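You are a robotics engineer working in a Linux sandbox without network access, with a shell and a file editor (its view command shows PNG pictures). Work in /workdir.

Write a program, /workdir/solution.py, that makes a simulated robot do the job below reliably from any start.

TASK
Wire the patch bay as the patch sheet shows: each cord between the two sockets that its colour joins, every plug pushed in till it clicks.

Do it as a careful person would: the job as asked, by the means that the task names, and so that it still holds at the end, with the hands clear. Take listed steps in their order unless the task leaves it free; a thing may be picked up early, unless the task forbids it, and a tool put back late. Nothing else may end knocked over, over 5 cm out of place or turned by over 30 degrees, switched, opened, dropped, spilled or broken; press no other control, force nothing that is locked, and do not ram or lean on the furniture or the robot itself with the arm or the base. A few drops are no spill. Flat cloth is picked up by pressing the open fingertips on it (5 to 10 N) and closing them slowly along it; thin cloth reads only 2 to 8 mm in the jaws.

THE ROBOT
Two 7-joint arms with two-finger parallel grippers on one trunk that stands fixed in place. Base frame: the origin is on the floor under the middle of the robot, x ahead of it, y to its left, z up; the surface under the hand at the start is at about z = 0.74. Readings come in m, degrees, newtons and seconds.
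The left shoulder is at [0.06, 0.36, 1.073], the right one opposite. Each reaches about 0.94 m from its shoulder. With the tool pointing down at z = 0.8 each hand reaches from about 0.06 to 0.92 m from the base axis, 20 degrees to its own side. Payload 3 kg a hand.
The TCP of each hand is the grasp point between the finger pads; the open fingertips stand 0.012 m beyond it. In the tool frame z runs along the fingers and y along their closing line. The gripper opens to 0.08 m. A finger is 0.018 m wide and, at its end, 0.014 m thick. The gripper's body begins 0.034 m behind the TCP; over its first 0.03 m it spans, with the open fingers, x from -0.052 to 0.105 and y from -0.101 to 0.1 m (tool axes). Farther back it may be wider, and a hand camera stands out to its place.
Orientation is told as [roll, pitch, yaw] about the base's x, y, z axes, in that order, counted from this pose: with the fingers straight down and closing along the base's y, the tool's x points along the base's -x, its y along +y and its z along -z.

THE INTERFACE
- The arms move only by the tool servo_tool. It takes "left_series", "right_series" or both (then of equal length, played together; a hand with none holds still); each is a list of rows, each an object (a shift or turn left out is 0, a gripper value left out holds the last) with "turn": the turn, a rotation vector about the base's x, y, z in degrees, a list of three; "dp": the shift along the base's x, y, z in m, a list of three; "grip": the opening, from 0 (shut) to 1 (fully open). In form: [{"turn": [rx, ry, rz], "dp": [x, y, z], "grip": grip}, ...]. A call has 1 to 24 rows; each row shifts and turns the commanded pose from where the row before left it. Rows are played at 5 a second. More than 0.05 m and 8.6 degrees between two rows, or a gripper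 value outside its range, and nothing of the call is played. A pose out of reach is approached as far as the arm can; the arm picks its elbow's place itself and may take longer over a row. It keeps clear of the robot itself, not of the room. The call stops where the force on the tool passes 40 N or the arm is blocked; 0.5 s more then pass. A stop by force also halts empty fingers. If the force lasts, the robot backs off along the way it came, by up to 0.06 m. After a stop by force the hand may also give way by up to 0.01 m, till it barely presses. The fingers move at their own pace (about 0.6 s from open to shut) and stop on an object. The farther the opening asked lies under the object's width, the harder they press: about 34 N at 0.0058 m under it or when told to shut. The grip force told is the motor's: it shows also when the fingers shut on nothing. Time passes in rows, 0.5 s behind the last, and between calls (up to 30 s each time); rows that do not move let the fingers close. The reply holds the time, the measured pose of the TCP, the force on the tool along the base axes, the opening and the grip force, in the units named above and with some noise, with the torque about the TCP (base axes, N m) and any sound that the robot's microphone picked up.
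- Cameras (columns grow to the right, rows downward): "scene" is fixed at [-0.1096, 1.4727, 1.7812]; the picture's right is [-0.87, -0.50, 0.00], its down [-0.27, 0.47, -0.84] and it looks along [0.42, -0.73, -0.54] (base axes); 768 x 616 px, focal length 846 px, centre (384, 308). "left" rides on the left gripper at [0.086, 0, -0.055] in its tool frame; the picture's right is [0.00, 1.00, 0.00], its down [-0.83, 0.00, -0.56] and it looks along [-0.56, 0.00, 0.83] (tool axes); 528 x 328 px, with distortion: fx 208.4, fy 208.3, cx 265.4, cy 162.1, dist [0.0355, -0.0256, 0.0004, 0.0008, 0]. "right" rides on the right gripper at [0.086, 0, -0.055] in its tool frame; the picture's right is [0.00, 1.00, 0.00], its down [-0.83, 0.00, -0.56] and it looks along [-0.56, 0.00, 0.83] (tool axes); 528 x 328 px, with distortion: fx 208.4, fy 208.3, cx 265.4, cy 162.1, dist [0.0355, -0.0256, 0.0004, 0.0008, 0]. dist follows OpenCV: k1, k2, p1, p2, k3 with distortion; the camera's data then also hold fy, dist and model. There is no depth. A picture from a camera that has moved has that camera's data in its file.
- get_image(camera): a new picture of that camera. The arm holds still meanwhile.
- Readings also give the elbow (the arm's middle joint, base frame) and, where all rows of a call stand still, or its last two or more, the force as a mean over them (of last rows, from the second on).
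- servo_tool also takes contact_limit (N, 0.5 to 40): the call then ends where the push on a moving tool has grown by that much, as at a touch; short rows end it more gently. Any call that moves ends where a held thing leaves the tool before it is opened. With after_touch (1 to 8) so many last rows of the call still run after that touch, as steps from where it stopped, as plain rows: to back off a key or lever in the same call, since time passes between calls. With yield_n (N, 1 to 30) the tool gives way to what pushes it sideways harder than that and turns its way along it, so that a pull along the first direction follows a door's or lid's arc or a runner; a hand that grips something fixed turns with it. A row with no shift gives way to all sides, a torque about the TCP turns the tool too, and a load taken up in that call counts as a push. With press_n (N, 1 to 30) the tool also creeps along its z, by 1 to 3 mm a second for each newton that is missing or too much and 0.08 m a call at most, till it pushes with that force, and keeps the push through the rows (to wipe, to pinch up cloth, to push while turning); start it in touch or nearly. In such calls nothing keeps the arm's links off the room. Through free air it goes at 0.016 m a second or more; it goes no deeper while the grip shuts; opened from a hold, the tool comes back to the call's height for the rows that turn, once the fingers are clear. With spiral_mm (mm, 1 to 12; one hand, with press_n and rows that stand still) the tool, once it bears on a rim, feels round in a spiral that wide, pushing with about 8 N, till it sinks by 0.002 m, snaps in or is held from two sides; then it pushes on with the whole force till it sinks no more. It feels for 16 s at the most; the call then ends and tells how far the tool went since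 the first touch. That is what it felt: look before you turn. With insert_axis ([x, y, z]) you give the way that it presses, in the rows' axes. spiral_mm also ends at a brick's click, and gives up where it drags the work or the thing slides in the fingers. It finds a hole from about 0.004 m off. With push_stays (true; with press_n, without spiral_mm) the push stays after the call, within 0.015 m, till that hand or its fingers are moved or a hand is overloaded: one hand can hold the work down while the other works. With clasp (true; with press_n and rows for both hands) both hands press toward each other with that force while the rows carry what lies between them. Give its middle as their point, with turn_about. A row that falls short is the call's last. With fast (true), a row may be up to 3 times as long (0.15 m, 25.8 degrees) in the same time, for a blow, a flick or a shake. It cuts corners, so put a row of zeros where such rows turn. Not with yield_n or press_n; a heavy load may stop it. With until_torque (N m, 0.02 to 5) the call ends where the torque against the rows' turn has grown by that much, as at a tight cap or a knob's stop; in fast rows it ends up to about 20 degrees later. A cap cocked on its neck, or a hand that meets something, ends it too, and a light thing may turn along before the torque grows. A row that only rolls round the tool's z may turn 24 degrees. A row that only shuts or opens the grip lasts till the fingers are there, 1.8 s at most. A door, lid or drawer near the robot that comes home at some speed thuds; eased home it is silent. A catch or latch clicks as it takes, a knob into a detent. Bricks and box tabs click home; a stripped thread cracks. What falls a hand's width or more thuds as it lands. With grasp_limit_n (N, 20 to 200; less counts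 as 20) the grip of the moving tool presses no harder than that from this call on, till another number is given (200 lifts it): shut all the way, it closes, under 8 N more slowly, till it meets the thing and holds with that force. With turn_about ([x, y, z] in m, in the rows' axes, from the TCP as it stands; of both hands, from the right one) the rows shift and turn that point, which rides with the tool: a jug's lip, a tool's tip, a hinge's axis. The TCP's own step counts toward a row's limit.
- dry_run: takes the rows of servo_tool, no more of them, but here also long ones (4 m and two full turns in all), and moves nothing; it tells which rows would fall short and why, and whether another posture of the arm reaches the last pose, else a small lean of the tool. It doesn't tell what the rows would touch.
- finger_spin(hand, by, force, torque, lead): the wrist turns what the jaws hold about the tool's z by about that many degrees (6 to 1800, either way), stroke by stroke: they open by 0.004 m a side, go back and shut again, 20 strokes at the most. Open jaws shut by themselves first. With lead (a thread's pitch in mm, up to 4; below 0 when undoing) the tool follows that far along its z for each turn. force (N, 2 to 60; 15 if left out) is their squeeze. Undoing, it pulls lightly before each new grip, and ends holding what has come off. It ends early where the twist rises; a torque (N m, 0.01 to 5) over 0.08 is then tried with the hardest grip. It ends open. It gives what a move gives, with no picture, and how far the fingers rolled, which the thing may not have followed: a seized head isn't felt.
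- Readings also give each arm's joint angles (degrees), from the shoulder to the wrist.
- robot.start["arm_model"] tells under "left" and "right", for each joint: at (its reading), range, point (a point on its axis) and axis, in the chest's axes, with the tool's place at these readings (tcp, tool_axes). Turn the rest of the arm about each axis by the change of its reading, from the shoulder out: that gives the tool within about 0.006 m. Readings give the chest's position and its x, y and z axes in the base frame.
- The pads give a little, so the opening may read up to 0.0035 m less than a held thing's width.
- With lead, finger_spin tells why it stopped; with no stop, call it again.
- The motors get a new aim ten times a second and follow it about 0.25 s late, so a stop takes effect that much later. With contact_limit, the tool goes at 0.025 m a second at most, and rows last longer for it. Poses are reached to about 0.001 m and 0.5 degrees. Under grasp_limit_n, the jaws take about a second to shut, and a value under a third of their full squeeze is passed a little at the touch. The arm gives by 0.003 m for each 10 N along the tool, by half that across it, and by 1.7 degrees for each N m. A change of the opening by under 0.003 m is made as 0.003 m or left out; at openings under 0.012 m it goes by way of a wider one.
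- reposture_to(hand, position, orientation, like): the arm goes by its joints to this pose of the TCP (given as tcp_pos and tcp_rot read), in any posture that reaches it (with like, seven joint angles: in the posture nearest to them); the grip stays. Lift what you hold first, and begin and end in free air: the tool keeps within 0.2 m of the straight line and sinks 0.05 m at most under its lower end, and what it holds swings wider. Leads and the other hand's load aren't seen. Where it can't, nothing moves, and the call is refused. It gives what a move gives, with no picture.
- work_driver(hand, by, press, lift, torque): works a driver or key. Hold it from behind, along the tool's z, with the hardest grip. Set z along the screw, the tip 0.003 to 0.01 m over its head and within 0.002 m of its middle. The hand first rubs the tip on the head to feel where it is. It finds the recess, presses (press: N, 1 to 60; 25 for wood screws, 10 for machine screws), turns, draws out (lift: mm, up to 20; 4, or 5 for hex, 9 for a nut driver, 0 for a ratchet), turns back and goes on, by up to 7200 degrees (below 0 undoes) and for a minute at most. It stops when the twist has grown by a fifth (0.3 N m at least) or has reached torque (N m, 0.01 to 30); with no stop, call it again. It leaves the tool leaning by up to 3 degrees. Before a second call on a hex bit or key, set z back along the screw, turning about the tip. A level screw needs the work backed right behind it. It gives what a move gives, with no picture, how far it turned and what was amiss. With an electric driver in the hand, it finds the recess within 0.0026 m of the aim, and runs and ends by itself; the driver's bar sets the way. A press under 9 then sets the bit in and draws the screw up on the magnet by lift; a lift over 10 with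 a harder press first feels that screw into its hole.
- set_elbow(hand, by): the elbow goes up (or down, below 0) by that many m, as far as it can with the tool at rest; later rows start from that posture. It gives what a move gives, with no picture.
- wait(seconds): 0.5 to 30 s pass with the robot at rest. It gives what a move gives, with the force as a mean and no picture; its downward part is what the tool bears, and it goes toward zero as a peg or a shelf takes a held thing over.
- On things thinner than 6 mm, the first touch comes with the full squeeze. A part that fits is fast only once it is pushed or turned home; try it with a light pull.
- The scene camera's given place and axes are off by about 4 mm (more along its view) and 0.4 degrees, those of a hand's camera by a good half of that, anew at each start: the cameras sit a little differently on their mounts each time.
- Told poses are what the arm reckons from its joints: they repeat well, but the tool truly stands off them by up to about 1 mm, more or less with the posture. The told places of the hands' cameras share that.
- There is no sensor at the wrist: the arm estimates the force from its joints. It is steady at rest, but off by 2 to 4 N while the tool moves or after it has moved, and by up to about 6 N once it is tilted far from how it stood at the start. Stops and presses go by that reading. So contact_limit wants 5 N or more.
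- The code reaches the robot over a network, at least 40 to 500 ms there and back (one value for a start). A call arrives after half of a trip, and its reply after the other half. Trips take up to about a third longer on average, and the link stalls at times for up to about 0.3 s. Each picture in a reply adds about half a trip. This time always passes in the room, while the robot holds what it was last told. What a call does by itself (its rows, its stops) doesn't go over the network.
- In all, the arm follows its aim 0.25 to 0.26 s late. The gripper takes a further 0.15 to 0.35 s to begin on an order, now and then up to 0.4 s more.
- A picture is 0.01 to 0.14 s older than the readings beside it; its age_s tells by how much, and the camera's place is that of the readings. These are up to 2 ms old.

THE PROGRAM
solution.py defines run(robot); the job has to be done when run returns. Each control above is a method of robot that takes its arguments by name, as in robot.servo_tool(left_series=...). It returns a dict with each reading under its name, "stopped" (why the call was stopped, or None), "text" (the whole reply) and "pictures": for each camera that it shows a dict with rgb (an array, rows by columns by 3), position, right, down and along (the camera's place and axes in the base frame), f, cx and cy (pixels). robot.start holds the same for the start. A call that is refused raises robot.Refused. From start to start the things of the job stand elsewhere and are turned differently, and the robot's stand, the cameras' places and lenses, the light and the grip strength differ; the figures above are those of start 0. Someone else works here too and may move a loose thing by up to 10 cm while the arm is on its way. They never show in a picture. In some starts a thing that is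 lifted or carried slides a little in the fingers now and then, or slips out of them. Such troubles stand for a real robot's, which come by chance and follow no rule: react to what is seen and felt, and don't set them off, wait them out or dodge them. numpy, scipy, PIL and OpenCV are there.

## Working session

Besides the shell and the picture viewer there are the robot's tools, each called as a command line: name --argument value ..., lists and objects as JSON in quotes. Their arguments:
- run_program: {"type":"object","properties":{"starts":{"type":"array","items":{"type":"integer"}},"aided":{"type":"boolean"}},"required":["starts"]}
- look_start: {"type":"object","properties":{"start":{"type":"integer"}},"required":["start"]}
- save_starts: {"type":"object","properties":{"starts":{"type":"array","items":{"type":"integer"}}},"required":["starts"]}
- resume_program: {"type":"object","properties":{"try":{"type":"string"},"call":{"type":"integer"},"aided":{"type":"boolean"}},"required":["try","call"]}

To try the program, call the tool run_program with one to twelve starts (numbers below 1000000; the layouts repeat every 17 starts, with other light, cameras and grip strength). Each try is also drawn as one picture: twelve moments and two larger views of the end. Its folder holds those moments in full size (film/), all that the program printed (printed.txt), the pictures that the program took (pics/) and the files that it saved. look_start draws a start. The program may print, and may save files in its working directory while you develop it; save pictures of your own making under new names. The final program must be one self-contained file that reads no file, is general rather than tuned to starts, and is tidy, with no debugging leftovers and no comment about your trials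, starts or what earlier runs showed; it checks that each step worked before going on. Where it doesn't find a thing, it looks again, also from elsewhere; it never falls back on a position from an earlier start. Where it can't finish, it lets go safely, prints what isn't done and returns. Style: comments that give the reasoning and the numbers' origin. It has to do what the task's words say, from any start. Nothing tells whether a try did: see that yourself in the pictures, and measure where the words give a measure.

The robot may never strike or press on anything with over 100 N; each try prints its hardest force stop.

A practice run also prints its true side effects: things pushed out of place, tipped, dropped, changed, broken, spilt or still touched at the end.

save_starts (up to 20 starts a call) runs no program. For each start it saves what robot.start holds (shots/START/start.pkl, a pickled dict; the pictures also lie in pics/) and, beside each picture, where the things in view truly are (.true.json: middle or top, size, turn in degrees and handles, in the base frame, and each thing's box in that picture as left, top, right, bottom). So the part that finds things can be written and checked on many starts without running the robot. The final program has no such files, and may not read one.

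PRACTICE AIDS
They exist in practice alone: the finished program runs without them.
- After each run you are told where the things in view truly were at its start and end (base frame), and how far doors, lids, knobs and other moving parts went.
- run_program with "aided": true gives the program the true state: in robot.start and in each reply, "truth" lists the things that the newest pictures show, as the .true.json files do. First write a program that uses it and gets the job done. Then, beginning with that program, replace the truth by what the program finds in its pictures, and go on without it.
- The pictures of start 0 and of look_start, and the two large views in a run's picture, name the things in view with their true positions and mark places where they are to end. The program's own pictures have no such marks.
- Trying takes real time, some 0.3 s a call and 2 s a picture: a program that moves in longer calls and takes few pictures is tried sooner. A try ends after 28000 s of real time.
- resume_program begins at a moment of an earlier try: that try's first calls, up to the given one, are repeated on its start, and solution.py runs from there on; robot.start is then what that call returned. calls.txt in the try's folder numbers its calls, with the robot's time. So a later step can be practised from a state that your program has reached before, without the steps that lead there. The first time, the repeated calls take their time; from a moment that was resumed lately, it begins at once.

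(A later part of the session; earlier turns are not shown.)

```bash
cd /workdir && cat src/80_job.py
```

```text
# ---------------------------------------------------------------------------
# The job
# ---------------------------------------------------------------------------
# A cord is springy, and with one end plugged in its other end would come to rest where no hand has room. So both
# plugs are taken first: one hand picks a plug up and lets the cord hang, and the other hand takes the hanging plug.

EYE_HEIGHT = 1.12             # of a camera that looks down on the cords, its fingers at the free height
HANG_HEIGHT = 1.19            # TCP height at which a cord's free plug hangs clear of the table
HANG_OFFSET = 0.075           # how far the stiff cord holds that plug out from under the hand
HELD_WIDTH = (0.0105, 0.0155)  # the jaws on a barrel: 0.014 less the pads' give
STEEPEST = 47                 # the most slant with which a plug can be put in
OVER_ARCHES = 1.07            # TCP height at which a held plug's tip clears the cords that are in
MOST_GOES = 30                # steps for one cord; it takes four if all goes well


class Hold:
    """A plug in a hand; `plug` is in the tool frame, and `sure` tells whether that is good enough to plug it in."""

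    def __init__(self, plug):
        self.plug, self.watch, self.sure = plug, None, slant_of(plug) < STEEPEST


class Job:
    def __init__(self, robot):
        self.rig = Rig(robot)
        self.bay = self.sheet = self.wiring = None
        self.seated = {}          # socket: colour
        self.holds = {}           # hand: Hold
        self.last_seen = {}       # colour: where to look first for its loose plugs
        self.failed = []          # grasps that did not work

    # -- Looking --------------------------------------------------------------

    def survey(self):
        """Find the bay, calibrate the cameras on it, read the sheet and see where the cords lie."""
        rig = self.rig
        sides = {hand: [rig.look_from(hand, [0.56, 0.42 * s, EYE_HEIGHT], 30)] for hand, s in SIDE.items()}
        for hand, s in SIDE.items():
            sides[hand].append(rig.look_from(hand, [0.56, 0.18 * s, EYE_HEIGHT], 20))
        views = [view for pair in sides.values() for view in pair]
        readings = []
        for attempt, (hand, s) in itertools.product(range(3), SIDE.items()):
            rough = find_bay(views)
            x, y = rough.origin[:2] if rough else (0.65, 0.1 * s * attempt)
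            rig.park(OTHER[hand])
            x -= 0.04 * attempt
            views.append(rig.look_from(hand, [x - 0.03, y + 0.14 * s, 1.09], 0, yaw=-70 * s))
            views.append(rig.look_from(hand, [x - 0.04, y + 0.02 * s, 1.09], 15, yaw=-20 * s))
            if len(readings) < 2:
                readings.append(rig.look_from(hand, [x - 0.06, y + 0.04 * s * attempt, 1.16], -20))
            if hand == "right" and rough and (fit := fit_bay(rough, views)):
                self.bay, rig.mounts = fit
                break
        else:
            raise Setback("the patch bay was not found")
        self.read_wiring(readings)
        for pair in sides.values():
            for view in pair:
                add_evidence(view, self.bay, self.sheet)
            self.take_stock(pair)

    def read_wiring(self, views):
        """Two pictures have to agree on the wiring."""
        found = []
        shifts = iter([(0, 0.12), (0, -0.12), (-0.08, 0), (0.05, 0.05), (-0.08, 0.25), (-0.08, -0.25)])
        while True:
            if views:
                view = views.pop()
                view.remount(self.rig.mounts[view.hand])
            elif shift := next(shifts, None):
                camera = np.r_[self.bay.origin[:2] + shift - [0.06, 0], 1.16]
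                view = self.rig.look_from(self.clear_for(camera), camera, -25)
            else:
                raise Setback("the patch sheet could not be read")
            if reading := read_sheet(view):
                if reading[1] in found:
                    self.sheet, self.wiring = reading
                    return
                found.append(reading[1])

    def clear_for(self, point, hand=None):
        """The hand for work at a point; the other one gets out of its way."""
        hand = hand or ("left" if point[1] > 0 else "right")
        self.rig.park(OTHER[hand])
        return hand

    def bare_room(self):
        return Room(self.bay, self.sheet, self.seated)

    def take_stock(self, views):
        """The loose plugs and the cords that the views show."""
        loose = []
        for colour in self.wiring:
            if free_ends := 2 - list(self.seated.values()).count(colour):
                plugs = self.loose_plugs(views, colour)[:free_ends]
                if plugs:
                    self.last_seen[colour] = np.mean([p.middle for p in plugs if p.score > plugs[0].score - 0.3], 0)
                loose += plugs
        return Room(self.bay, self.sheet, self.seated, loose, trace_cords(*views[:2]))

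    def loose_plugs(self, views, colour):
        return [plug for plug in find_plugs(views, colour) if all(
            np.linalg.norm(plug.middle - self.bay.socket(s) - SHOULDER * UP) > 0.015 for s in self.seated)]

    def look_at(self, point):
        """Two pictures from above, 0.16 m apart and askew, so that cords along x and along y both get a depth."""
        hand = self.clear_for(point)
        views = []
        for dx, dy in ((-0.08, -0.065), (0.01, 0.065)):
            camera = np.array([np.clip(point[0], 0.44, 0.64) + dx, point[1] + dy * SIDE[hand], EYE_HEIGHT])
            # The camera looks 34 degrees ahead of the fingers; the point should show a little over the middle.
            ahead = np.degrees(np.arctan2(point[0] - camera[0], EYE_HEIGHT - TABLE))
            views.append(self.rig.look_from(hand, camera, np.clip(26 - ahead, 0, 30)))
            add_evidence(views[-1], self.bay, self.sheet)
        return views

    def locate(self, colour):
        """(room, loose plugs of that colour): first where they were last seen, then all over the table."""
        x, y, _ = self.bay.origin
        search = [(x - 0.1, y + 0.1), (x - 0.1, y - 0.1), (0.5, 0.4), (0.5, -0.4), (0.7, 0.45), (0.7, -0.45),
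                  (0.38, 0.1), (0.38, -0.1), (x + 0.08, y)]
        places = ([self.last_seen[colour]] if colour in self.last_seen else []) + [np.array(p) for p in search]
        for place in places:
            for _ in range(2):
                room = self.take_stock(self.look_at(place))
                plugs = [p for p in room.loose if p.colour == colour]
                if any(p.score > 0.55 for p in plugs):
                    return room, [p for p in plugs if p.score > 0.55]
                if not plugs:
                    break
                place = plugs[0].middle + [0.03, 0.02, 0]     # a doubtful match: look again, a little from the side
        raise Setback(f"no loose {colour} plug was found")

    def glance(self, hand):
        view = self.rig.picture(hand)
        add_evidence(view, self.bay, self.sheet)
        return view

    # -- Taking hold ----------------------------------------------------------

    def pick(self, colour):
        """Take one of a cord's plugs off the table, after a last look from close by."""
        rig = self.rig
        room, plugs = self.locate(colour)
        grasps = [g for plug in plugs for hand, arm in rig.arms.items() for g in plan_grasps(room, hand, arm, plug)]
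        for grasp in grasps:      # too slanted a hold has to be changed later, and what has failed once may fail again
            grasp.cost += 6 * (grasp.slant > STEEPEST) + max(grasp.slant - SLANTS[2], 0) / 4 * (grasp.slant < STEEPEST)
            grasp.cost += sum(2 + 4 * (abs(grasp.slant - failed.slant) < 20) for failed in self.failed
                              if np.linalg.norm(grasp.plug.middle - failed.plug.middle) < 0.015)
        if not (grasp := cheapest(grasps)):
            raise Setback(f"there is no room to take a {colour} plug")
        note("pick", colour, [(p.middle, heading(p.pin) % 360, p.score) for p in plugs], grasp.hand, grasp.pose[3], grasp.slant, grasp.opening, grasp.cost)
        hand = self.clear_for(None, grasp.hand)
        self.failed.append(grasp)
        rig.travel(hand, shifted(grasp.pose, STAND_OFF * grasp.out), opening=grasp.opening, step=0.035)
        plug = refine([self.glance(hand)], grasp.plug, 0.003, 0.08, level=True)       # one picture can't tell the height
        note("close", hand, plug.score, plug.middle - grasp.plug.middle, angle_between(plug.pin, grasp.plug.pin))
        if plug.score < 0.45:
            raise Setback(f"the {colour} plug is no longer where it was")
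        grasp = cheapest(g for g in plan_grasps(room, hand, rig.arms[hand], plug)
                         if abs(g.slant - grasp.slant) < 2 and rig.miss(hand, shifted(g.pose, STAND_OFF * g.out)) < 0.035)
        if not grasp:
            raise Setback(f"there is no room to take the {colour} plug")
        self.grip(grasp)
        self.carry({hand: [shifted(grasp.pose, 0.03 * grasp.out + 0.02 * UP)]}, step=0.012)
        self.failed.pop()

    def grip(self, grasp):
        """Put the fingers round a plug, shut them and note how it sits."""
        rig, hand, plug = self.rig, grasp.hand, grasp.plug
        rig.move(hand, shifted(grasp.pose, 0.025 * grasp.out), within=0.0012, step=0.015, opening=grasp.opening)
        stopped = rig.servo(hand, grasp.pose, step=0.005, contact_limit=TOUCH)
        if stopped: note("down", rig.pose(hand) - grasp.pose)
        if rig.miss(hand, grasp.pose) > 0.003:
            raise Setback(f"the fingers met something on their way to the {plug.colour} plug")
        held = in_hand(rig.pose(hand), plug)
        if abs(plug.pin[2]) > 0.5: rig.picture(hand); tag(rig, hand, "open", held)
        rig.set_opening(hand, 0)
        held = in_hand(rig.pose(hand), plug)
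        held.middle[1], held.pin = 0, unit(held.pin * [1, 0, 1])      # closing centres it and lines it up
        hold = self.holds[hand] = Hold(held)
        view = rig.picture(hand)
        watch = PinWatch(view, Plug(plug.colour, view.tcp + view.tool @ held.middle, view.tool @ held.pin))
        note("grip", rig.width(hand), None if watch.first is None else (watch.first - [RING, 0, SHOULDER]) * 1e3)
        tag(rig, hand, "grasped", held)
        if not self.has_plug(hand):
            raise Setback(f"the {hand} hand missed the {plug.colour} plug")
        if watch.first is not None:
            along, aside = watch.first[:2] - [RING + 0.0007, 0]       # the ring's near side shows that much ahead
            hold.sure &= abs(along) < 0.005 and abs(aside) < 0.003
            held.middle += along * held.pin + [0, aside, 0]
            hold.watch = watch

    def has_plug(self, hand):
        return HELD_WIDTH[0] < self.rig.width(hand) < HELD_WIDTH[1]

    def carry(self, ways, step=0.03, within=0.01, **options):
        self.rig.go(ways, step=step, within=within, **options)
        for hand, hold in self.holds.items():
            self.last_seen[hold.plug.colour] = self.rig.pose(hand)[:3]
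            if not self.has_plug(hand):
                raise Setback(f"the {hold.plug.colour} plug slipped out of the {hand} hand")

    def role(self, hand):
        """Which way a hand leans at its socket: the lead out over its own end of the bay, the other towards the robot."""
        return 100 if hand == self.lead else 20

    def station(self, taker):
        """The spot on the table over which a hand takes a hanging plug: clear of the bay by that hand's bulk."""
        x, y, _ = self.bay.origin
        return np.array([x - (0.2 if taker == self.lead else 0.15), y / 2 + 0.03 * SIDE[OTHER[taker]], TABLE])

    def hang(self, hand):
        """Lift the whole cord, pass in front of the bay and let its free plug hang still over the station."""
        here, held = self.rig.pose(hand), self.holds[hand].plug
        # With the held plug nearly level its cord droops in a plain arc; over an upright one it would loop.
        slant = slant_of(held)
        rise = 80 * np.sign(slant)
        yaw = leaning(hand, held, 90 if slant > 0 or hand == self.lead else 45)
        onward = np.sign(slant) * turn(UP, yaw)[:, 0]
        over = np.r_[(self.station(OTHER[hand]) - HANG_OFFSET * onward)[:2], HANG_HEIGHT + 0.01, yaw, rise - slant, 0]
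        way = [np.r_[here[:2], max(here[2], 0.95), here[3], (here[4] + over[4]) / 2, 0],
               np.r_[(here[0] + 2 * over[0]) / 3, here[1], over[2], (here[3] + over[3]) / 2, over[4:]], over]
        self.carry({hand: way}, within=0.02)
        # The tip hangs 0.38 to 0.42 m below the hand. Set down, it stops swinging; lifted slowly, it stays still.
        self.carry({hand: [np.r_[over[:2], TABLE + 0.365, over[3:]]]}, step=0.015)
        self.carry({hand: [np.r_[over[:2], TABLE + 0.425, over[3:]]]}, step=0.003)

    def take_hanging(self):
        """The free hand takes the other end of the cord."""
        rig, (carrier, hold) = self.rig, *self.holds.items()
        hand, colour = OTHER[carrier], hold.plug.colour
        self.clear_for(None, carrier)
        self.hang(carrier)
        spot, views = self.station(hand) + 0.07 * UP, []
        for inward in (50, 105)[::-1 if hand == self.lead else 1]:
            angles = np.array([-SIDE[hand] * inward, -25, 0])
            pose = np.r_[spot + 0.02 * UP - tool_axes(angles) @ (0.23 * CAMERA_ALONG + CAMERA_AT), angles]
            rig.move(hand, pose, within=0.02, opening=FULL_OPENING)
            views.append(self.glance(hand))
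            truth(rig, colour, spot)
        plugs = [p for p in self.loose_plugs(views, colour) if np.linalg.norm(p.middle - spot) < 0.12]
        note("hanging", [(p.middle - spot, p.pin, p.score) for p in plugs])
        if plugs: tag(rig, hand, "far", in_hand(rig.pose(hand), plugs[0]))
        if not plugs or plugs[0].score < 0.45:
            raise Setback(f"the hanging {colour} plug was not seen")
        grasp = plan_hanging_grasp(self.bare_room(), hand, rig.arms[hand], plugs[0], follow_cord(views, plugs[0]), self.role(hand))
        if not grasp:
            raise Setback(f"the hanging {colour} plug is out of reach")
        note("take", hand, grasp.pose[3:], grasp.dodge, grasp.cost)
        aside = np.r_[spot + [-0.02, 0.2 * SIDE[hand], 0.06], grasp.pose[3], grasp.pose[4] / 2, 0]
        rig.move(hand, np.r_[aside[:3], pose[3:]], aside, grasp.way[0], step=0.035)
        rig.move(hand, grasp.way[1], step=0.012, within=0.001)
        rig.picture(hand); tag(rig, hand, "beside", in_hand(rig.pose(hand), grasp.plug))
        rig.move(hand, grasp.way[2], step=0.008, within=0.001)
        rig.picture(hand); tag(rig, hand, "round", in_hand(rig.pose(hand), grasp.plug))
        rig.move(hand, grasp.way[3], step=0.005, within=0.001)
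        rig.set_opening(hand, 0)
        self.holds[hand] = Hold(grasp.held)
        note("grip", rig.width(hand))
        rig.picture(hand); tag(rig, hand, "taken", grasp.held)
        if _SCENE: rig.robot.get_image(camera="scene")
        self.carry({hand: [shifted(rig.pose(hand), 0.03 * UP)]}, step=0.012)
        self.side_by_side()

    def side_by_side(self, height=0.93):
        """The hands that hold the cord go in front of the bay, 0.25 m apart, each leaning a little as at its socket."""
        x, y, _ = self.bay.origin
        self.carry({hand: [np.r_[x - 0.19, y / 2 + 0.125 * SIDE[hand], height, self.bearing(hand)]] for hand in self.holds},
                   step=0.025, within=0.02)

    def bearing(self, hand):
        held = self.holds[hand].plug
        return np.array([leaning(hand, held, self.role(hand)), -15 * np.sign(slant_of(held)), 0])

    def let_go(self, hand):
        """Stand the held plug on the table and open."""
        rig, plug = self.rig, self.holds[hand].plug
        self.side_by_side()
        pose = rig.pose(hand)
        tip = tool_axes(pose[3:]) @ plug.at(TIP)
        rig.servo(hand, np.r_[pose[:2], TABLE + max(-tip[2], 0.045) + 0.004, pose[3:]], step=0.015)
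        self.release(hand, WIDE)

    def release(self, hand, opening):
        """Open, back off along the fingers and on to the leaning side, clear of the cords before the hand rights itself."""
        rig = self.rig
        del self.holds[hand]
        rig.set_opening(hand, opening)
        back = shifted(rig.pose(hand), -0.05 * tool_axes(rig.pose(hand)[3:])[:, 2])
        lean = lean_of(back)
        clear = shifted(back, 0.07 * unit([min(lean[0], 0), lean[1], 0]) + 0.03 * UP)
        rig.servo(hand, back, clear * [1, 1, 1, 1, 0.5, 1], step=0.015)
        rig.park(hand)

    # -- Plugging in ----------------------------------------------------------

    def plan(self, hand, held, socket, inward):
        """An insertion with its way in."""
        room, arm = Room(self.bay, self.sheet, {s: c for s, c in self.seated.items() if s != socket}), self.rig.arms[hand]
        if not (insertion := plan_insertion(room, hand, arm, held, self.bay.socket(socket), inward)):
            raise Setback(f"there is no room to put the {held.colour} plug in")
        insertion.socket, insertion.way_in = socket, plan_way_in(room, arm, insertion.pose)
        note("plan", held.colour, socket, hand, insertion.pose[3], slant_of(held), insertion.regrip, insertion.cost)
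        return insertion

    def waiting_pose(self, insertion):
        """Where the other hand holds its end meanwhile: in front, to its own side, and 0.25 m from the socket."""
        side = -SIDE[insertion.hand]
        return np.r_[self.bay.socket(insertion.socket)[:2] + [-0.19, 0.11 * side], 0.94, self.bearing(OTHER[insertion.hand])]

    def plug_in_first(self, hand, socket):
        """Both hands bring the cord over the arches of those that are in, and down on either side of them."""
        insertion = self.plan(hand, self.holds[hand].plug, socket, 90)
        low = {hand: insertion.way_in, OTHER[hand]: self.waiting_pose(insertion)}
        self.side_by_side(OVER_ARCHES)
        self.carry({h: [np.r_[pose[:2], OVER_ARCHES, pose[3], self.bearing(h)[1:]], pose] for h, pose in low.items()}, step=0.025)
        self.insert(insertion)

    def plug_in_second(self, hand, socket):
        insertion = self.plan(hand, self.holds[hand].plug, socket, 0)
        self.carry({hand: [insertion.way_in]}, step=0.02)
        self.insert(insertion)

    def insert(self, insertion):
        """From the way in: bring the held plug over its socket and push it home."""
        hand, seated = insertion.hand, insertion.pose
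        colour = self.holds[hand].plug.colour
        self.carry({hand: [shifted(seated, 0.06 * UP), shifted(seated, (PIN_LENGTH + 0.01) * UP)]}, step=0.015, within=0.0007)
        if _SCENE: self.rig.robot.get_image(camera="scene")
        self.check_pin(hand)
        self.find_hole(insertion)
        if insertion.regrip:
            self.steepen(hand, insertion.socket)
        self.press_home(hand)
        self.seated[insertion.socket] = colour
        self.release(hand, OPENINGS[1])

    def check_pin(self, hand):
        """A plug that has turned in the fingers would miss its socket, and a push would turn it further."""
        hold = self.holds[hand]
        view = self.rig.picture(hand)
        change = hold.watch.change(view) if hold.watch else None
        note("pin", None if change is None else change * 1e3)
        tag(self.rig, hand, "hover", hold.plug)
        if change is not None:
            ring, _, shoulder = change
            if abs(ring) > 0.0015 or abs(ring - shoulder) > 0.0014:
                hold.sure = False
                raise Setback(f"the {hold.plug.colour} plug has slid in the fingers")

    def find_hole(self, insertion):
        """Feel for the hole till the pin is in as far as the spring. Its place is least sure towards the camera."""
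        rig, hand, seated = self.rig, insertion.hand, insertion.pose
        for offset, spiral in ((0, False), (0.004, False), (-0.004, False), (0, True), (0.008, False), (-0.008, False)):
            aim = shifted(seated, offset * lean_of(seated))
            if (here := rig.pose(hand))[2] < seated[2] + PIN_LENGTH + 0.006:
                way = [np.r_[here[:2], seated[2] + PIN_LENGTH + 0.008, here[3:]], shifted(aim, (PIN_LENGTH + 0.008) * UP)]
                self.carry({hand: way}, step=0.008, within=0.0007)
            rig.servo(hand, shifted(aim, DETENT * UP), step=0.003, contact_limit=TOUCH)
            note("peck", offset, (rig.pose(hand) - seated)[2], rig.reading[hand + "_wrist_force"])
            if DETENT + 0.006 < rig.pose(hand)[2] - seated[2] < PIN_LENGTH - (-1 if spiral else 0.004):
                self.press(hand, 9)
            if rig.pose(hand)[2] < seated[2] + PIN_LENGTH - 0.008:
                return
        self.holds[hand].sure = False
        raise Setback(f"the {self.holds[hand].plug.colour} plug did not find its socket")

    def steepen(self, hand, socket):
        """With the pin in its socket: loosen the fingers and take the plug again with the hand more upright."""
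        rig, hold = self.rig, self.holds[hand]
        pose = rig.pose(hand)
        middle = pose[:3] + tool_axes(pose[3:]) @ hold.plug.middle
        hold.plug = steeper_hold(hold.plug)
        rig.set_opening(hand, OPENINGS[1])
        rig.servo(hand, holding(hold.plug, np.r_[self.bay.socket(socket)[:2], middle[2]], pose[3], 0), step=0.01)
        rig.set_opening(hand, 0)

    def press(self, hand, force):
        """True if it clicked."""
        before = self.rig.pose(hand)
        reply = self.rig.call("servo_tool", **{hand + "_series": [{}] * 2}, press_n=force, spiral_mm=6, insert_axis=[0, 0, -1])
        note("press", force, reply["stopped"], self.rig.pose(hand) - before, reply.get("heard"))
        return "snap" in str(reply.get("heard", ""))

    def press_home(self, hand):
        if not any(self.has_plug(hand) and self.press(hand, force) for force in (22, 28, 30)):
            self.holds[hand].sure = False
            raise Setback(f"the {self.holds[hand].plug.colour} plug did not click")

    # -- The whole job --------------------------------------------------------

    def advance(self, colour, first, second):
        """One step towards wiring a cord."""
        lead = self.lead = "left" if first[1] < COLUMNS / 2 else "right"      # leans out over its own end of the bay
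        unsure = [hand for hand, hold in self.holds.items() if not hold.sure]
        if first in self.seated:
            self.plug_in_second(OTHER[lead], second)
        elif not self.holds:
            self.pick(colour)
        elif len(self.holds) == 1:
            self.take_hanging()
        elif unsure:
            self.let_go(unsure[0])
        else:
            self.plug_in_first(lead, first)

    def recover(self, colour, first):
        for hand in list(self.holds):
            if not self.has_plug(hand):
                del self.holds[hand]
        if first in self.seated or len(self.holds) == 2:
            raise _Abort()
        for hand in SIDE:
            if hand not in self.holds:
                self.rig.servo(hand, shifted(self.rig.pose(hand), 0.05 * lean_of(self.rig.pose(hand)) * (len(self.holds) == 1) + 0.03 * UP), opening=WIDE)
                if self.holds:
                    self.rig.servo(hand, shifted(self.rig.pose(hand), np.array([0, 0.15 * SIDE[hand], 0])))
                self.rig.park(hand)

    def wire(self):
        for colour, first, second in working_order(self.wiring):
            for _ in range(MOST_GOES):
                if second in self.seated:
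                    break
                try:
                    self.advance(colour, first, second)
                except Setback as setback:
                    print(f"Trying again: {setback}.")
                    self.recover(colour, first)


def run(robot):
    job = Job(robot)
    try:
        job.survey()
        job.wire()
    except Setback as setback:
        print(f"Stopped: {setback}.")
    for hand in SIDE:
        job.rig.park(hand)
```

```bash
cd /workdir && cat src/60_plan.py src/70_rig.py dev/wrap.py
```

```text
# ---------------------------------------------------------------------------
# Planning grasps, insertions and places to lay a cord
# ---------------------------------------------------------------------------
# A plug is taken with the hand leaning over its cord, so that the pin slants out between the fingertips
# towards the camera. Stood upright over a socket, the hand then leans by that same slant.

SLANTS = (30, 36, 40.5, 44, 50, 57, 70, 90, 110)      # between the fingers and the pin, degrees
GRIP_AT = -0.011              # far back on the barrel, which keeps the camera high over the bay
OPENINGS = (0.028, 0.021)     # round a 0.014 barrel; the narrow one fits between close neighbours
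WIDE = 0.04
HANGING_SLANT = -36
DETENT = 0.01                 # how far short of home a pin meets the socket's spring
STAND_OFF = 0.055             # where the last look is taken before the fingers go down


class Plan:
    def __init__(self, hand, pose, cost, **details):
        self.hand, self.pose, self.cost = hand, pose, cost
        self.__dict__.update(details)


def cheapest(plans):
    return min((p for p in plans if p and np.isfinite(p.cost)), key=lambda p: p.cost, default=None)


def tightness(clearance):
    return np.where(clearance < 0.002, np.inf, (np.maximum(0.014 - clearance, 0) / 0.008) ** 2)


def in_hand(pose, plug):
    axes = tool_axes(pose[3:])
    return Plug(plug.colour, (plug.middle - pose[:3]) @ axes, plug.pin @ axes)


def slant_of(held):
    return np.degrees(np.arctan2(held.pin[0], held.pin[2]))


def holding(held, middles, yaws, rise):
    """Hand poses that put the held plug's middle at the given places, its pin `rise` degrees above straight down."""
    angles = np.stack([yaws, np.full(np.shape(yaws), rise - slant_of(held)), np.zeros(np.shape(yaws))], -1)
    return np.concatenate([middles - tool_axes(angles) @ held.middle, angles], -1)


def leaning(hand, held, inward):
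    """The yaw at which a hand with an upright plug leans `inward` degrees round from the robot towards its own side."""
    return wrist_range(hand, -SIDE[hand] * inward + 180 * (slant_of(held) < 0))


def caught_cords(room, plug, poses, opening):
    """Per pose: how many points of foreign cord lie under or between the fingertips, and whose they mostly are."""
    jaws = [box((-0.012, 0.012), (0, opening / 2 + 0.0145), (-0.012, 0.02))]
    counts = {None: np.full(len(poses), 0.5)}
    for colour, points in room.cords.items():
        gap = off_axis(points, plug)
        foreign = points[(gap < 0.04) & (gap > (0.012 if colour in (plug.colour, "white") else 0.004))]
        counts[colour] = (distances(in_tool(poses, foreign), jaws) < 0.001).sum(1)
    table = np.array(list(counts.values()))
    return table[1:].sum(0), [list(counts)[i] for i in table.argmax(0)]


def plan_grasps(room, hand, arm, plug):
    """The best grasp at each slant."""
    top = unit(UP - plug.pin[2] * plug.pin + 1e-6)
    outs, axes, slants = [], [], []
    for roll, slant in itertools.product(range(0, 360, 15), SLANTS):
        out = turn(plug.pin, roll) @ top
        sine, cosine = np.sin(np.radians(slant)), np.cos(np.radians(slant))
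        x, z = sine * plug.pin + cosine * out, cosine * plug.pin - sine * out
        if z[2] < -0.6 and out[2] > -0.2 and abs(np.cross(z, x)[2]) < 0.55:
            outs.append(out), axes.append(np.c_[x, np.cross(z, x), z]), slants.append(slant)
    if not outs:
        return []
    outs, slants = np.array(outs), np.array(slants)
    # Taken square on, the pads lie evenly about the TCP; slanted, they reach further forward.
    on_axis = as_pose(hand, plug.at(np.where(slants < 65, GRIP_AT, -0.003)), np.array(axes))
    plans = []
    for opening in OPENINGS:
        # The fingertips stay 0.7 mm over the table, which leaves the plug's axis up to 9 mm beyond the TCP.
        sunk = TABLE + 0.0007 - lowest_point(on_axis, hand_boxes(opening)[:1])
        offset = np.maximum(sunk / np.maximum(outs[:, 2], 0.05), 0.003)
        poses = shifted(on_axis, offset[:, None] * outs)
        way = [shifted(poses, step * outs) for step in (0, 0.02, STAND_OFF)] + [shifted(poses, STAND_OFF * outs + 0.05 * UP)]
        caught, whose = caught_cords(room, plug, poses, opening)
        cost = (tightness(np.min([room.clearance(p, opening) for p in way], 0)) + arm.strain(poses)
                + room.brushing(poses, opening, plug) + 0.5 * room.brushing(way[2], opening, plug)
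                + np.where(offset < 0.0098, np.maximum(offset - 0.0085, 0) / 0.001, np.inf)
                + 0.7 * caught + (poses[:, 5] / 25) ** 2
                + 0.8 * (opening != OPENINGS[0]))
        plans += [Plan(hand, poses[i], cost[i], plug=plug, out=outs[i], opening=opening, slant=slants[i],
                       blocker=whose[i] if caught[i] > 3 else None) for i in range(len(poses))]
    return [best for slant in SLANTS if (best := cheapest(p for p in plans if p.slant == slant))]


def plan_hanging_grasp(room, hand, arm, plug, cord, inward):
    """The grasp on a hanging plug. Its cord has to pass on the camera's side of the hand, where the palm is slim;
    the hand comes from the side, and stays off-centre by so much that the camera's bracket keeps clear of the cord."""
    held = ideal_hold(plug.colour, HANGING_SLANT, 0.005)
    plans = []
    for extra in np.arange(-15, 31, 7.5):
        upright = tool_axes(np.array([leaning(hand, held, inward + extra), -HANGING_SLANT, 0]))
        axes = Rotation.align_vectors([plug.pin], [-UP])[0].as_matrix() @ upright
        side = np.sign(axes[:, 1] @ [-1, SIDE[hand], 0])
        out = np.cross(plug.pin, axes[:, 1])
        along, aside = ((cord - plug.at(GRIP_AT)) @ np.c_[-plug.pin, side * axes[:, 1]]).T
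        dodge = np.clip(np.degrees(np.arctan2(aside - 0.006, along)[along > 0.06].max(initial=0)), 0, 15)
        axes = turn(np.cross(side * axes[:, 1], plug.pin), dodge) @ axes
        centred = as_pose(hand, plug.at(GRIP_AT) - axes @ held.at(GRIP_AT), axes)
        way = np.array([shifted(centred, back * out + off * side * axes[:, 1])
                        for back, off in ((0.035, 0.09), (0.035, 0.024), (0, 0.024), (0, 0.01))])
        cost = (tightness(room.clearance(way, FULL_OPENING).min()) + arm.strain(way).mean() + (extra / 20) ** 2
                + (centred[5] / 20) ** 2 + (dodge / 10) ** 2)
        plans.append(Plan(hand, centred, cost, plug=plug, way=way, held=held, dodge=dodge))
    return cheapest(plans)


def ideal_hold(colour, slant, offset):
    """A plug in the tool frame, its axis `offset` beyond the TCP."""
    sine, cosine = np.sin(np.radians(slant)), np.cos(np.radians(slant))
    pin, out = np.array([sine, 0, cosine]), np.sign(slant) * np.array([cosine, 0, -sine])
    return Plug(colour, -GRIP_AT * pin - offset * out, pin)


def steeper_hold(held):
    """The hold that is taken anew once a socket has the pin, where the camera would else come down on the bay."""
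    return ideal_hold(held.colour, 33, 0.005)


def plan_insertion(room, hand, arm, held, mouth, inward):
    """The hand's best pose with the held plug seated, turned about `inward` degrees (at 0 it leans towards the
    robot, at 90 to its own side), and whether it has to change its hold halfway."""
    turns = inward + np.arange(-45, 76, 7.5)
    yaws = leaning(hand, held, turns)
    poses = holding(held, mouth + SHOULDER * UP, yaws, 0)
    above = shifted(poses, 0.05 * UP)
    cost = (arm.strain(np.r_[poses, above]).reshape(2, -1).mean(0) + ((turns - inward) / 40) ** 2
            + room.brushing(poses, OPENINGS[1]) + 0.5 * room.brushing(above, OPENINGS[1]))
    gaps = [room.clearance(p, OPENINGS[1]) for p in
            (above, poses, shifted(poses, DETENT * UP), holding(steeper_hold(held), mouth + SHOULDER * UP, yaws, 0))]
    costs = {False: cost + tightness(np.min(gaps[:2], 0))}
    if slant_of(held) > 0:
        costs[True] = cost + 1 + tightness(np.min([gaps[0], *gaps[2:]], 0))
    return cheapest(Plan(hand, pose, c, regrip=regrip) for regrip in costs for pose, c in zip(poses, costs[regrip]))


def lean_of(pose):
    """The level direction from a socket to the hand that holds a plug upright over it."""
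    return unit(tool_axes(pose[3:])[:, 2] * [-1, -1, 0])


def plan_way_in(room, arm, seated):
    """The pose from which the hand comes to a socket: on the side that it leans to, which is free of plugs, and high
    enough for the pin to pass over them. It pushes cords aside from there, where from above it would trap them."""
    lean = lean_of(seated)
    aside = unit([min(lean[0], 0), lean[1], 0])               # not backwards: reach is short there, and the sheet near
    poses = np.array([shifted(seated, 0.085 * UP + gap * aside) for gap in (0.07, 0.045, 0.02, 0)])
    good = np.isfinite(arm.strain(poses)) & (room.clearance(poses, OPENINGS[1]) > 0.006)
    return poses[good.argmax()] if good.any() else shifted(seated, 0.06 * UP)


def working_order(wiring):
    """[(colour, first socket, second socket)]. A hand needs room on one side of a socket, so the back row is filled
    from the middle outward, and each cord's back plug goes in before its front plug."""
    cords = [(colour, *sorted(ends)) for colour, ends in wiring.items()]
    return sorted(cords, key=lambda cord: (cord[1][0], abs(cord[1][1] - (COLUMNS - 1) / 2), cord[1][1]))


# ---------------------------------------------------------------------------
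# Moving
# ---------------------------------------------------------------------------

class Setback(Exception):
    """A step did not work; the job looks again and has another go."""


TOUCH = 10                    # N: safely over the 2 to 6 N by which the force reading drifts
FREE_HEIGHT = 1.03            # TCP height that clears the sheet (1.005) and the cords' arches (1.0)


class Rig:
    """The robot, with its latest reading."""

    def __init__(self, robot):
        self.robot, self.reading = robot, robot.start
        self.arms = {hand: Arm(robot.start, hand) for hand in SIDE}
        self.mounts = {hand: np.zeros(6) for hand in SIDE}
        self.sounds = ""

    def call(self, control, **arguments):
        self.reading = getattr(self.robot, control)(**arguments)
        self.sounds += str(self.reading.get("heard", ""))
        return self.reading

    def pose(self, hand):
        return as_pose(hand, *tool_pose(self.reading, hand))

    def width(self, hand):
        return self.reading[hand + "_gripper_width"]

    def picture(self, hand):
        picture = self.robot.get_image(camera=hand)["pictures"][hand]
        return View(picture, hand, self.reading, self.mounts[hand])

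    def series(self, ways, step):
        """Rows that take the hands through their poses together. Yaw, pitch and roll change evenly, so a wrist never
        takes the long way round."""
        series = {hand: [] for hand in ways}
        stops = np.array([[self.pose(hand), *way] for hand, way in ways.items()]).swapaxes(0, 1)
        for here, goal in zip(stops, stops[1:]):
            metres, degrees = (np.linalg.norm(part, axis=1).max() for part in np.hsplit(goal - here, 2))
            count = int(np.ceil(max(metres / step, degrees / min(300 * step, 7.5), 1)))
            for hand, poses in zip(ways, np.linspace(here, goal, count + 1, axis=1)):
                axes = tool_axes(poses[:, 3:])
                turns = Rotation.from_matrix(axes[1:] @ axes[:-1].transpose(0, 2, 1)).as_rotvec(degrees=True)
                series[hand] += [{"dp": dp.tolist(), "turn": t.tolist()} for dp, t in zip(np.diff(poses[:, :3], axis=0), turns)]
        return series

    def play(self, ways, step=0.04, opening=None, **options):
        """Play {hand: poses}; returns why it was stopped, or None."""
        series = self.series(ways, step)
        for rows in series.values():
            if opening is not None:
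                rows[0]["grip"] = opening / FULL_OPENING
        for first in range(0, len(rows), 24):
            part = {hand + "_series": rows[first:first + 24] for hand, rows in series.items()}
            if stopped := self.call("servo_tool", **part, **options)["stopped"]:
                return stopped
        return None

    def servo(self, hand, *way, **options):
        return self.play({hand: way}, **options)

    def miss(self, hand, goal):
        """How far the hand is from a pose, a degree counting as 1 mm (as it does at a held plug's tip)."""
        here = self.pose(hand)
        turned = Rotation.from_matrix(tool_axes(here[3:]) @ tool_axes(goal[3:]).T).magnitude()
        return max(np.linalg.norm(here[:3] - goal[:3]), np.degrees(turned) / 1000)

    def go(self, ways, within=0.004, **options):
        """Go along ways that ought to be free."""
        stopped = self.play(ways, **options)
        for _ in range(2):
            if not stopped and (short := {h: way[-1:] for h, way in ways.items() if self.miss(h, way[-1]) > within}):
                stopped = self.play(short, step=0.02)
        for hand, way in ways.items():
            if stopped or self.miss(hand, way[-1]) > within + 0.002:
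                note("short", hand, self.pose(hand), way[-1], self.reading[hand + "_joint angles"])
                raise Setback(f"the {hand} hand did not arrive ({stopped or 'out of reach'})")

    def move(self, hand, *way, **options):
        self.go({hand: way}, **options)

    def set_opening(self, hand, opening):
        self.call("servo_tool", **{hand + "_series": [{"grip": opening / FULL_OPENING}]})

    def rise(self, hand, height):
        """Up to a height, the hand righting itself on the way so that the elbow doesn't fold up."""
        pose = self.pose(hand)
        if pose[2] < height - 0.005:
            goal = np.r_[pose[:2], height, pose[3], np.clip(pose[4], -15, 25), 0]
            self.servo(hand, goal, step=0.03)

    def travel(self, hand, goal, **options):
        """To a pose by way of the free height."""
        self.rise(hand, FREE_HEIGHT)
        if goal[2] > FREE_HEIGHT - 0.005:
            return self.move(hand, goal, **options)
        over = np.r_[goal[:2], FREE_HEIGHT, goal[3], np.clip(goal[4], -25, 35), goal[5]]
        return self.move(hand, over, goal, **options)

    def unwind(self, hand):
        """With an empty hand: back to the plain posture, if the elbow or the wrist have crept round."""
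        pose = self.pose(hand)
        joints = self.arms[hand].postures(pose[None])[0][0]
        if np.abs(joints - self.reading[hand + "_joint angles"]).max() > 20:
            self.rise(hand, FREE_HEIGHT + 0.06)               # the tool may sink 0.05 m on the way
            pose = self.pose(hand)
            try:
                self.call("reposture_to", hand=hand, position=pose[:3].tolist(), orientation=pose[:2:-1].tolist(),
                          like=joints.tolist())
            except self.robot.Refused:
                pass                                          # the posture in hand will do, if less well

    def park(self, hand):
        goal = np.array([0.36, 0.55 * SIDE[hand], 1.15, 0, 0, 0])
        if self.miss(hand, goal) > 0.02:
            self.travel(hand, goal, within=0.02, step=0.048)
            self.unwind(hand)

    def look_from(self, hand, camera, pitch, yaw=0):
        """A picture from a place of the camera; pitched less, and so looking further ahead, if that is out of reach."""
        for tilt in pitch - np.arange(0, 41, 10):
            angles = np.array([yaw, tilt, 0])
            pose = np.r_[camera - tool_axes(angles) @ CAMERA_AT, angles]
            if self.arms[hand].strain(pose[None])[0] < 3:
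                break
        self.rise(hand, min(FREE_HEIGHT, pose[2]))
        self.servo(hand, pose, step=0.048, opening=FULL_OPENING)
        return self.picture(hand)


# ---- development wrapper (not part of the final program) ----
import pickle as _pk, time as _time, traceback as _tb
np.set_printoptions(precision=4, suppress=True, linewidth=250)
_LOG = []; _R = [None]
def _fmt(x):
    if isinstance(x, (float, np.floating)): return '%.3g' % x
    if isinstance(x, np.ndarray): return '[' + ' '.join('%.4f' % v if abs(v) < 1 else '%.1f' % v for v in x.ravel()) + ']'
    if isinstance(x, (list, tuple)): return '(' + ', '.join(map(_fmt, x)) + ')'
    return str(x)
def note(*a):
    _R[0].out.write('#%d t%.0f ' % (len(_LOG), _R[0].t) + ' '.join(map(_fmt, a)) + '\n'); _R[0].out.flush()
def tag(rig, hand, tag, held):
    rig.robot.tag(tag, held); r = rig.robot.last
    if 'truth' in r:
        tcp, T = tool_pose(rig.reading, hand); mine = tcp + T @ held.at(0.008); A = np.c_[held.pin, [0, 1, 0], np.cross([0, 1, 0], held.pin)]
        for t in r['truth']:
            if t['name'] == held.colour + ' cord plug' and np.linalg.norm(mine - t['centre']) < .025:
                note('  true', tag, np.round((t['centre'] - mine) @ T @ A * 1e3, 1), t.get('tilt'), round(angle_between(T @ held.pin, -UP)))
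def truth(rig, colour, spot):
    for t in rig.robot.last.get('truth', []):
        if t['name'] == colour + ' cord plug' and np.linalg.norm(spot - t['centre']) < .15: note('  is', np.array(t['centre']) - spot, t.get('tilt'))
_SCENE = True; _LIMIT = 4; _N = [0]
class _Abort(Exception): pass
class _Rec:
    def __init__(s, robot):
        s.robot, s.start, s.Refused, s.t = robot, robot.start, robot.Refused, 0
        s.out = open('notes.txt', 'w'); s.f = open('log.pkl', 'wb'); _pk.dump(('start', {}, dict(robot.start)), s.f)
    def tag(s, tag, held): _pk.dump(('tag', dict(tag=tag, colour=held.colour, middle=held.middle, pin=held.pin), {}), s.f); s.f.flush()
    def __getattr__(s, name):
        def call(**k):
            r = s.last = getattr(s.robot, name)(**k); _LOG.append(name); s.t = r.get('time', s.t)
            if s.t > 1800: raise _Abort()
            d = dict(r); d.pop('text', None) if name != 'dry_run' else None
            d['pictures'] = {c: dict(p, rgb=cv2.imencode('.png', p['rgb'])[1]) for c, p in r.get('pictures', {}).items()}
            _pk.dump((name, k, d), s.f); s.f.flush()
            if name == 'servo_tool' and (r['stopped'] or r.get('heard')) and 'press_n' not in k: note('  stop/sound', r['stopped'], r.get('heard'))
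            return r
        return call
_run = run; _print = print
def print(*a):
    note('PRINT', *a); _N[0] += str(a[0]).startswith('Trying')
    if not str(a[0]).startswith('Trying'): _print(*a)
    if _N[0] > _LIMIT: raise _Abort()
def run(robot):
    _R[0] = _Rec(robot); t = _time.time()
    try: _run(_R[0])
    except _Abort: _print('aborted')
    except Exception: note(_tb.format_exc()); raise
    finally: note('real %.0f s' % (_time.time() - t))
```

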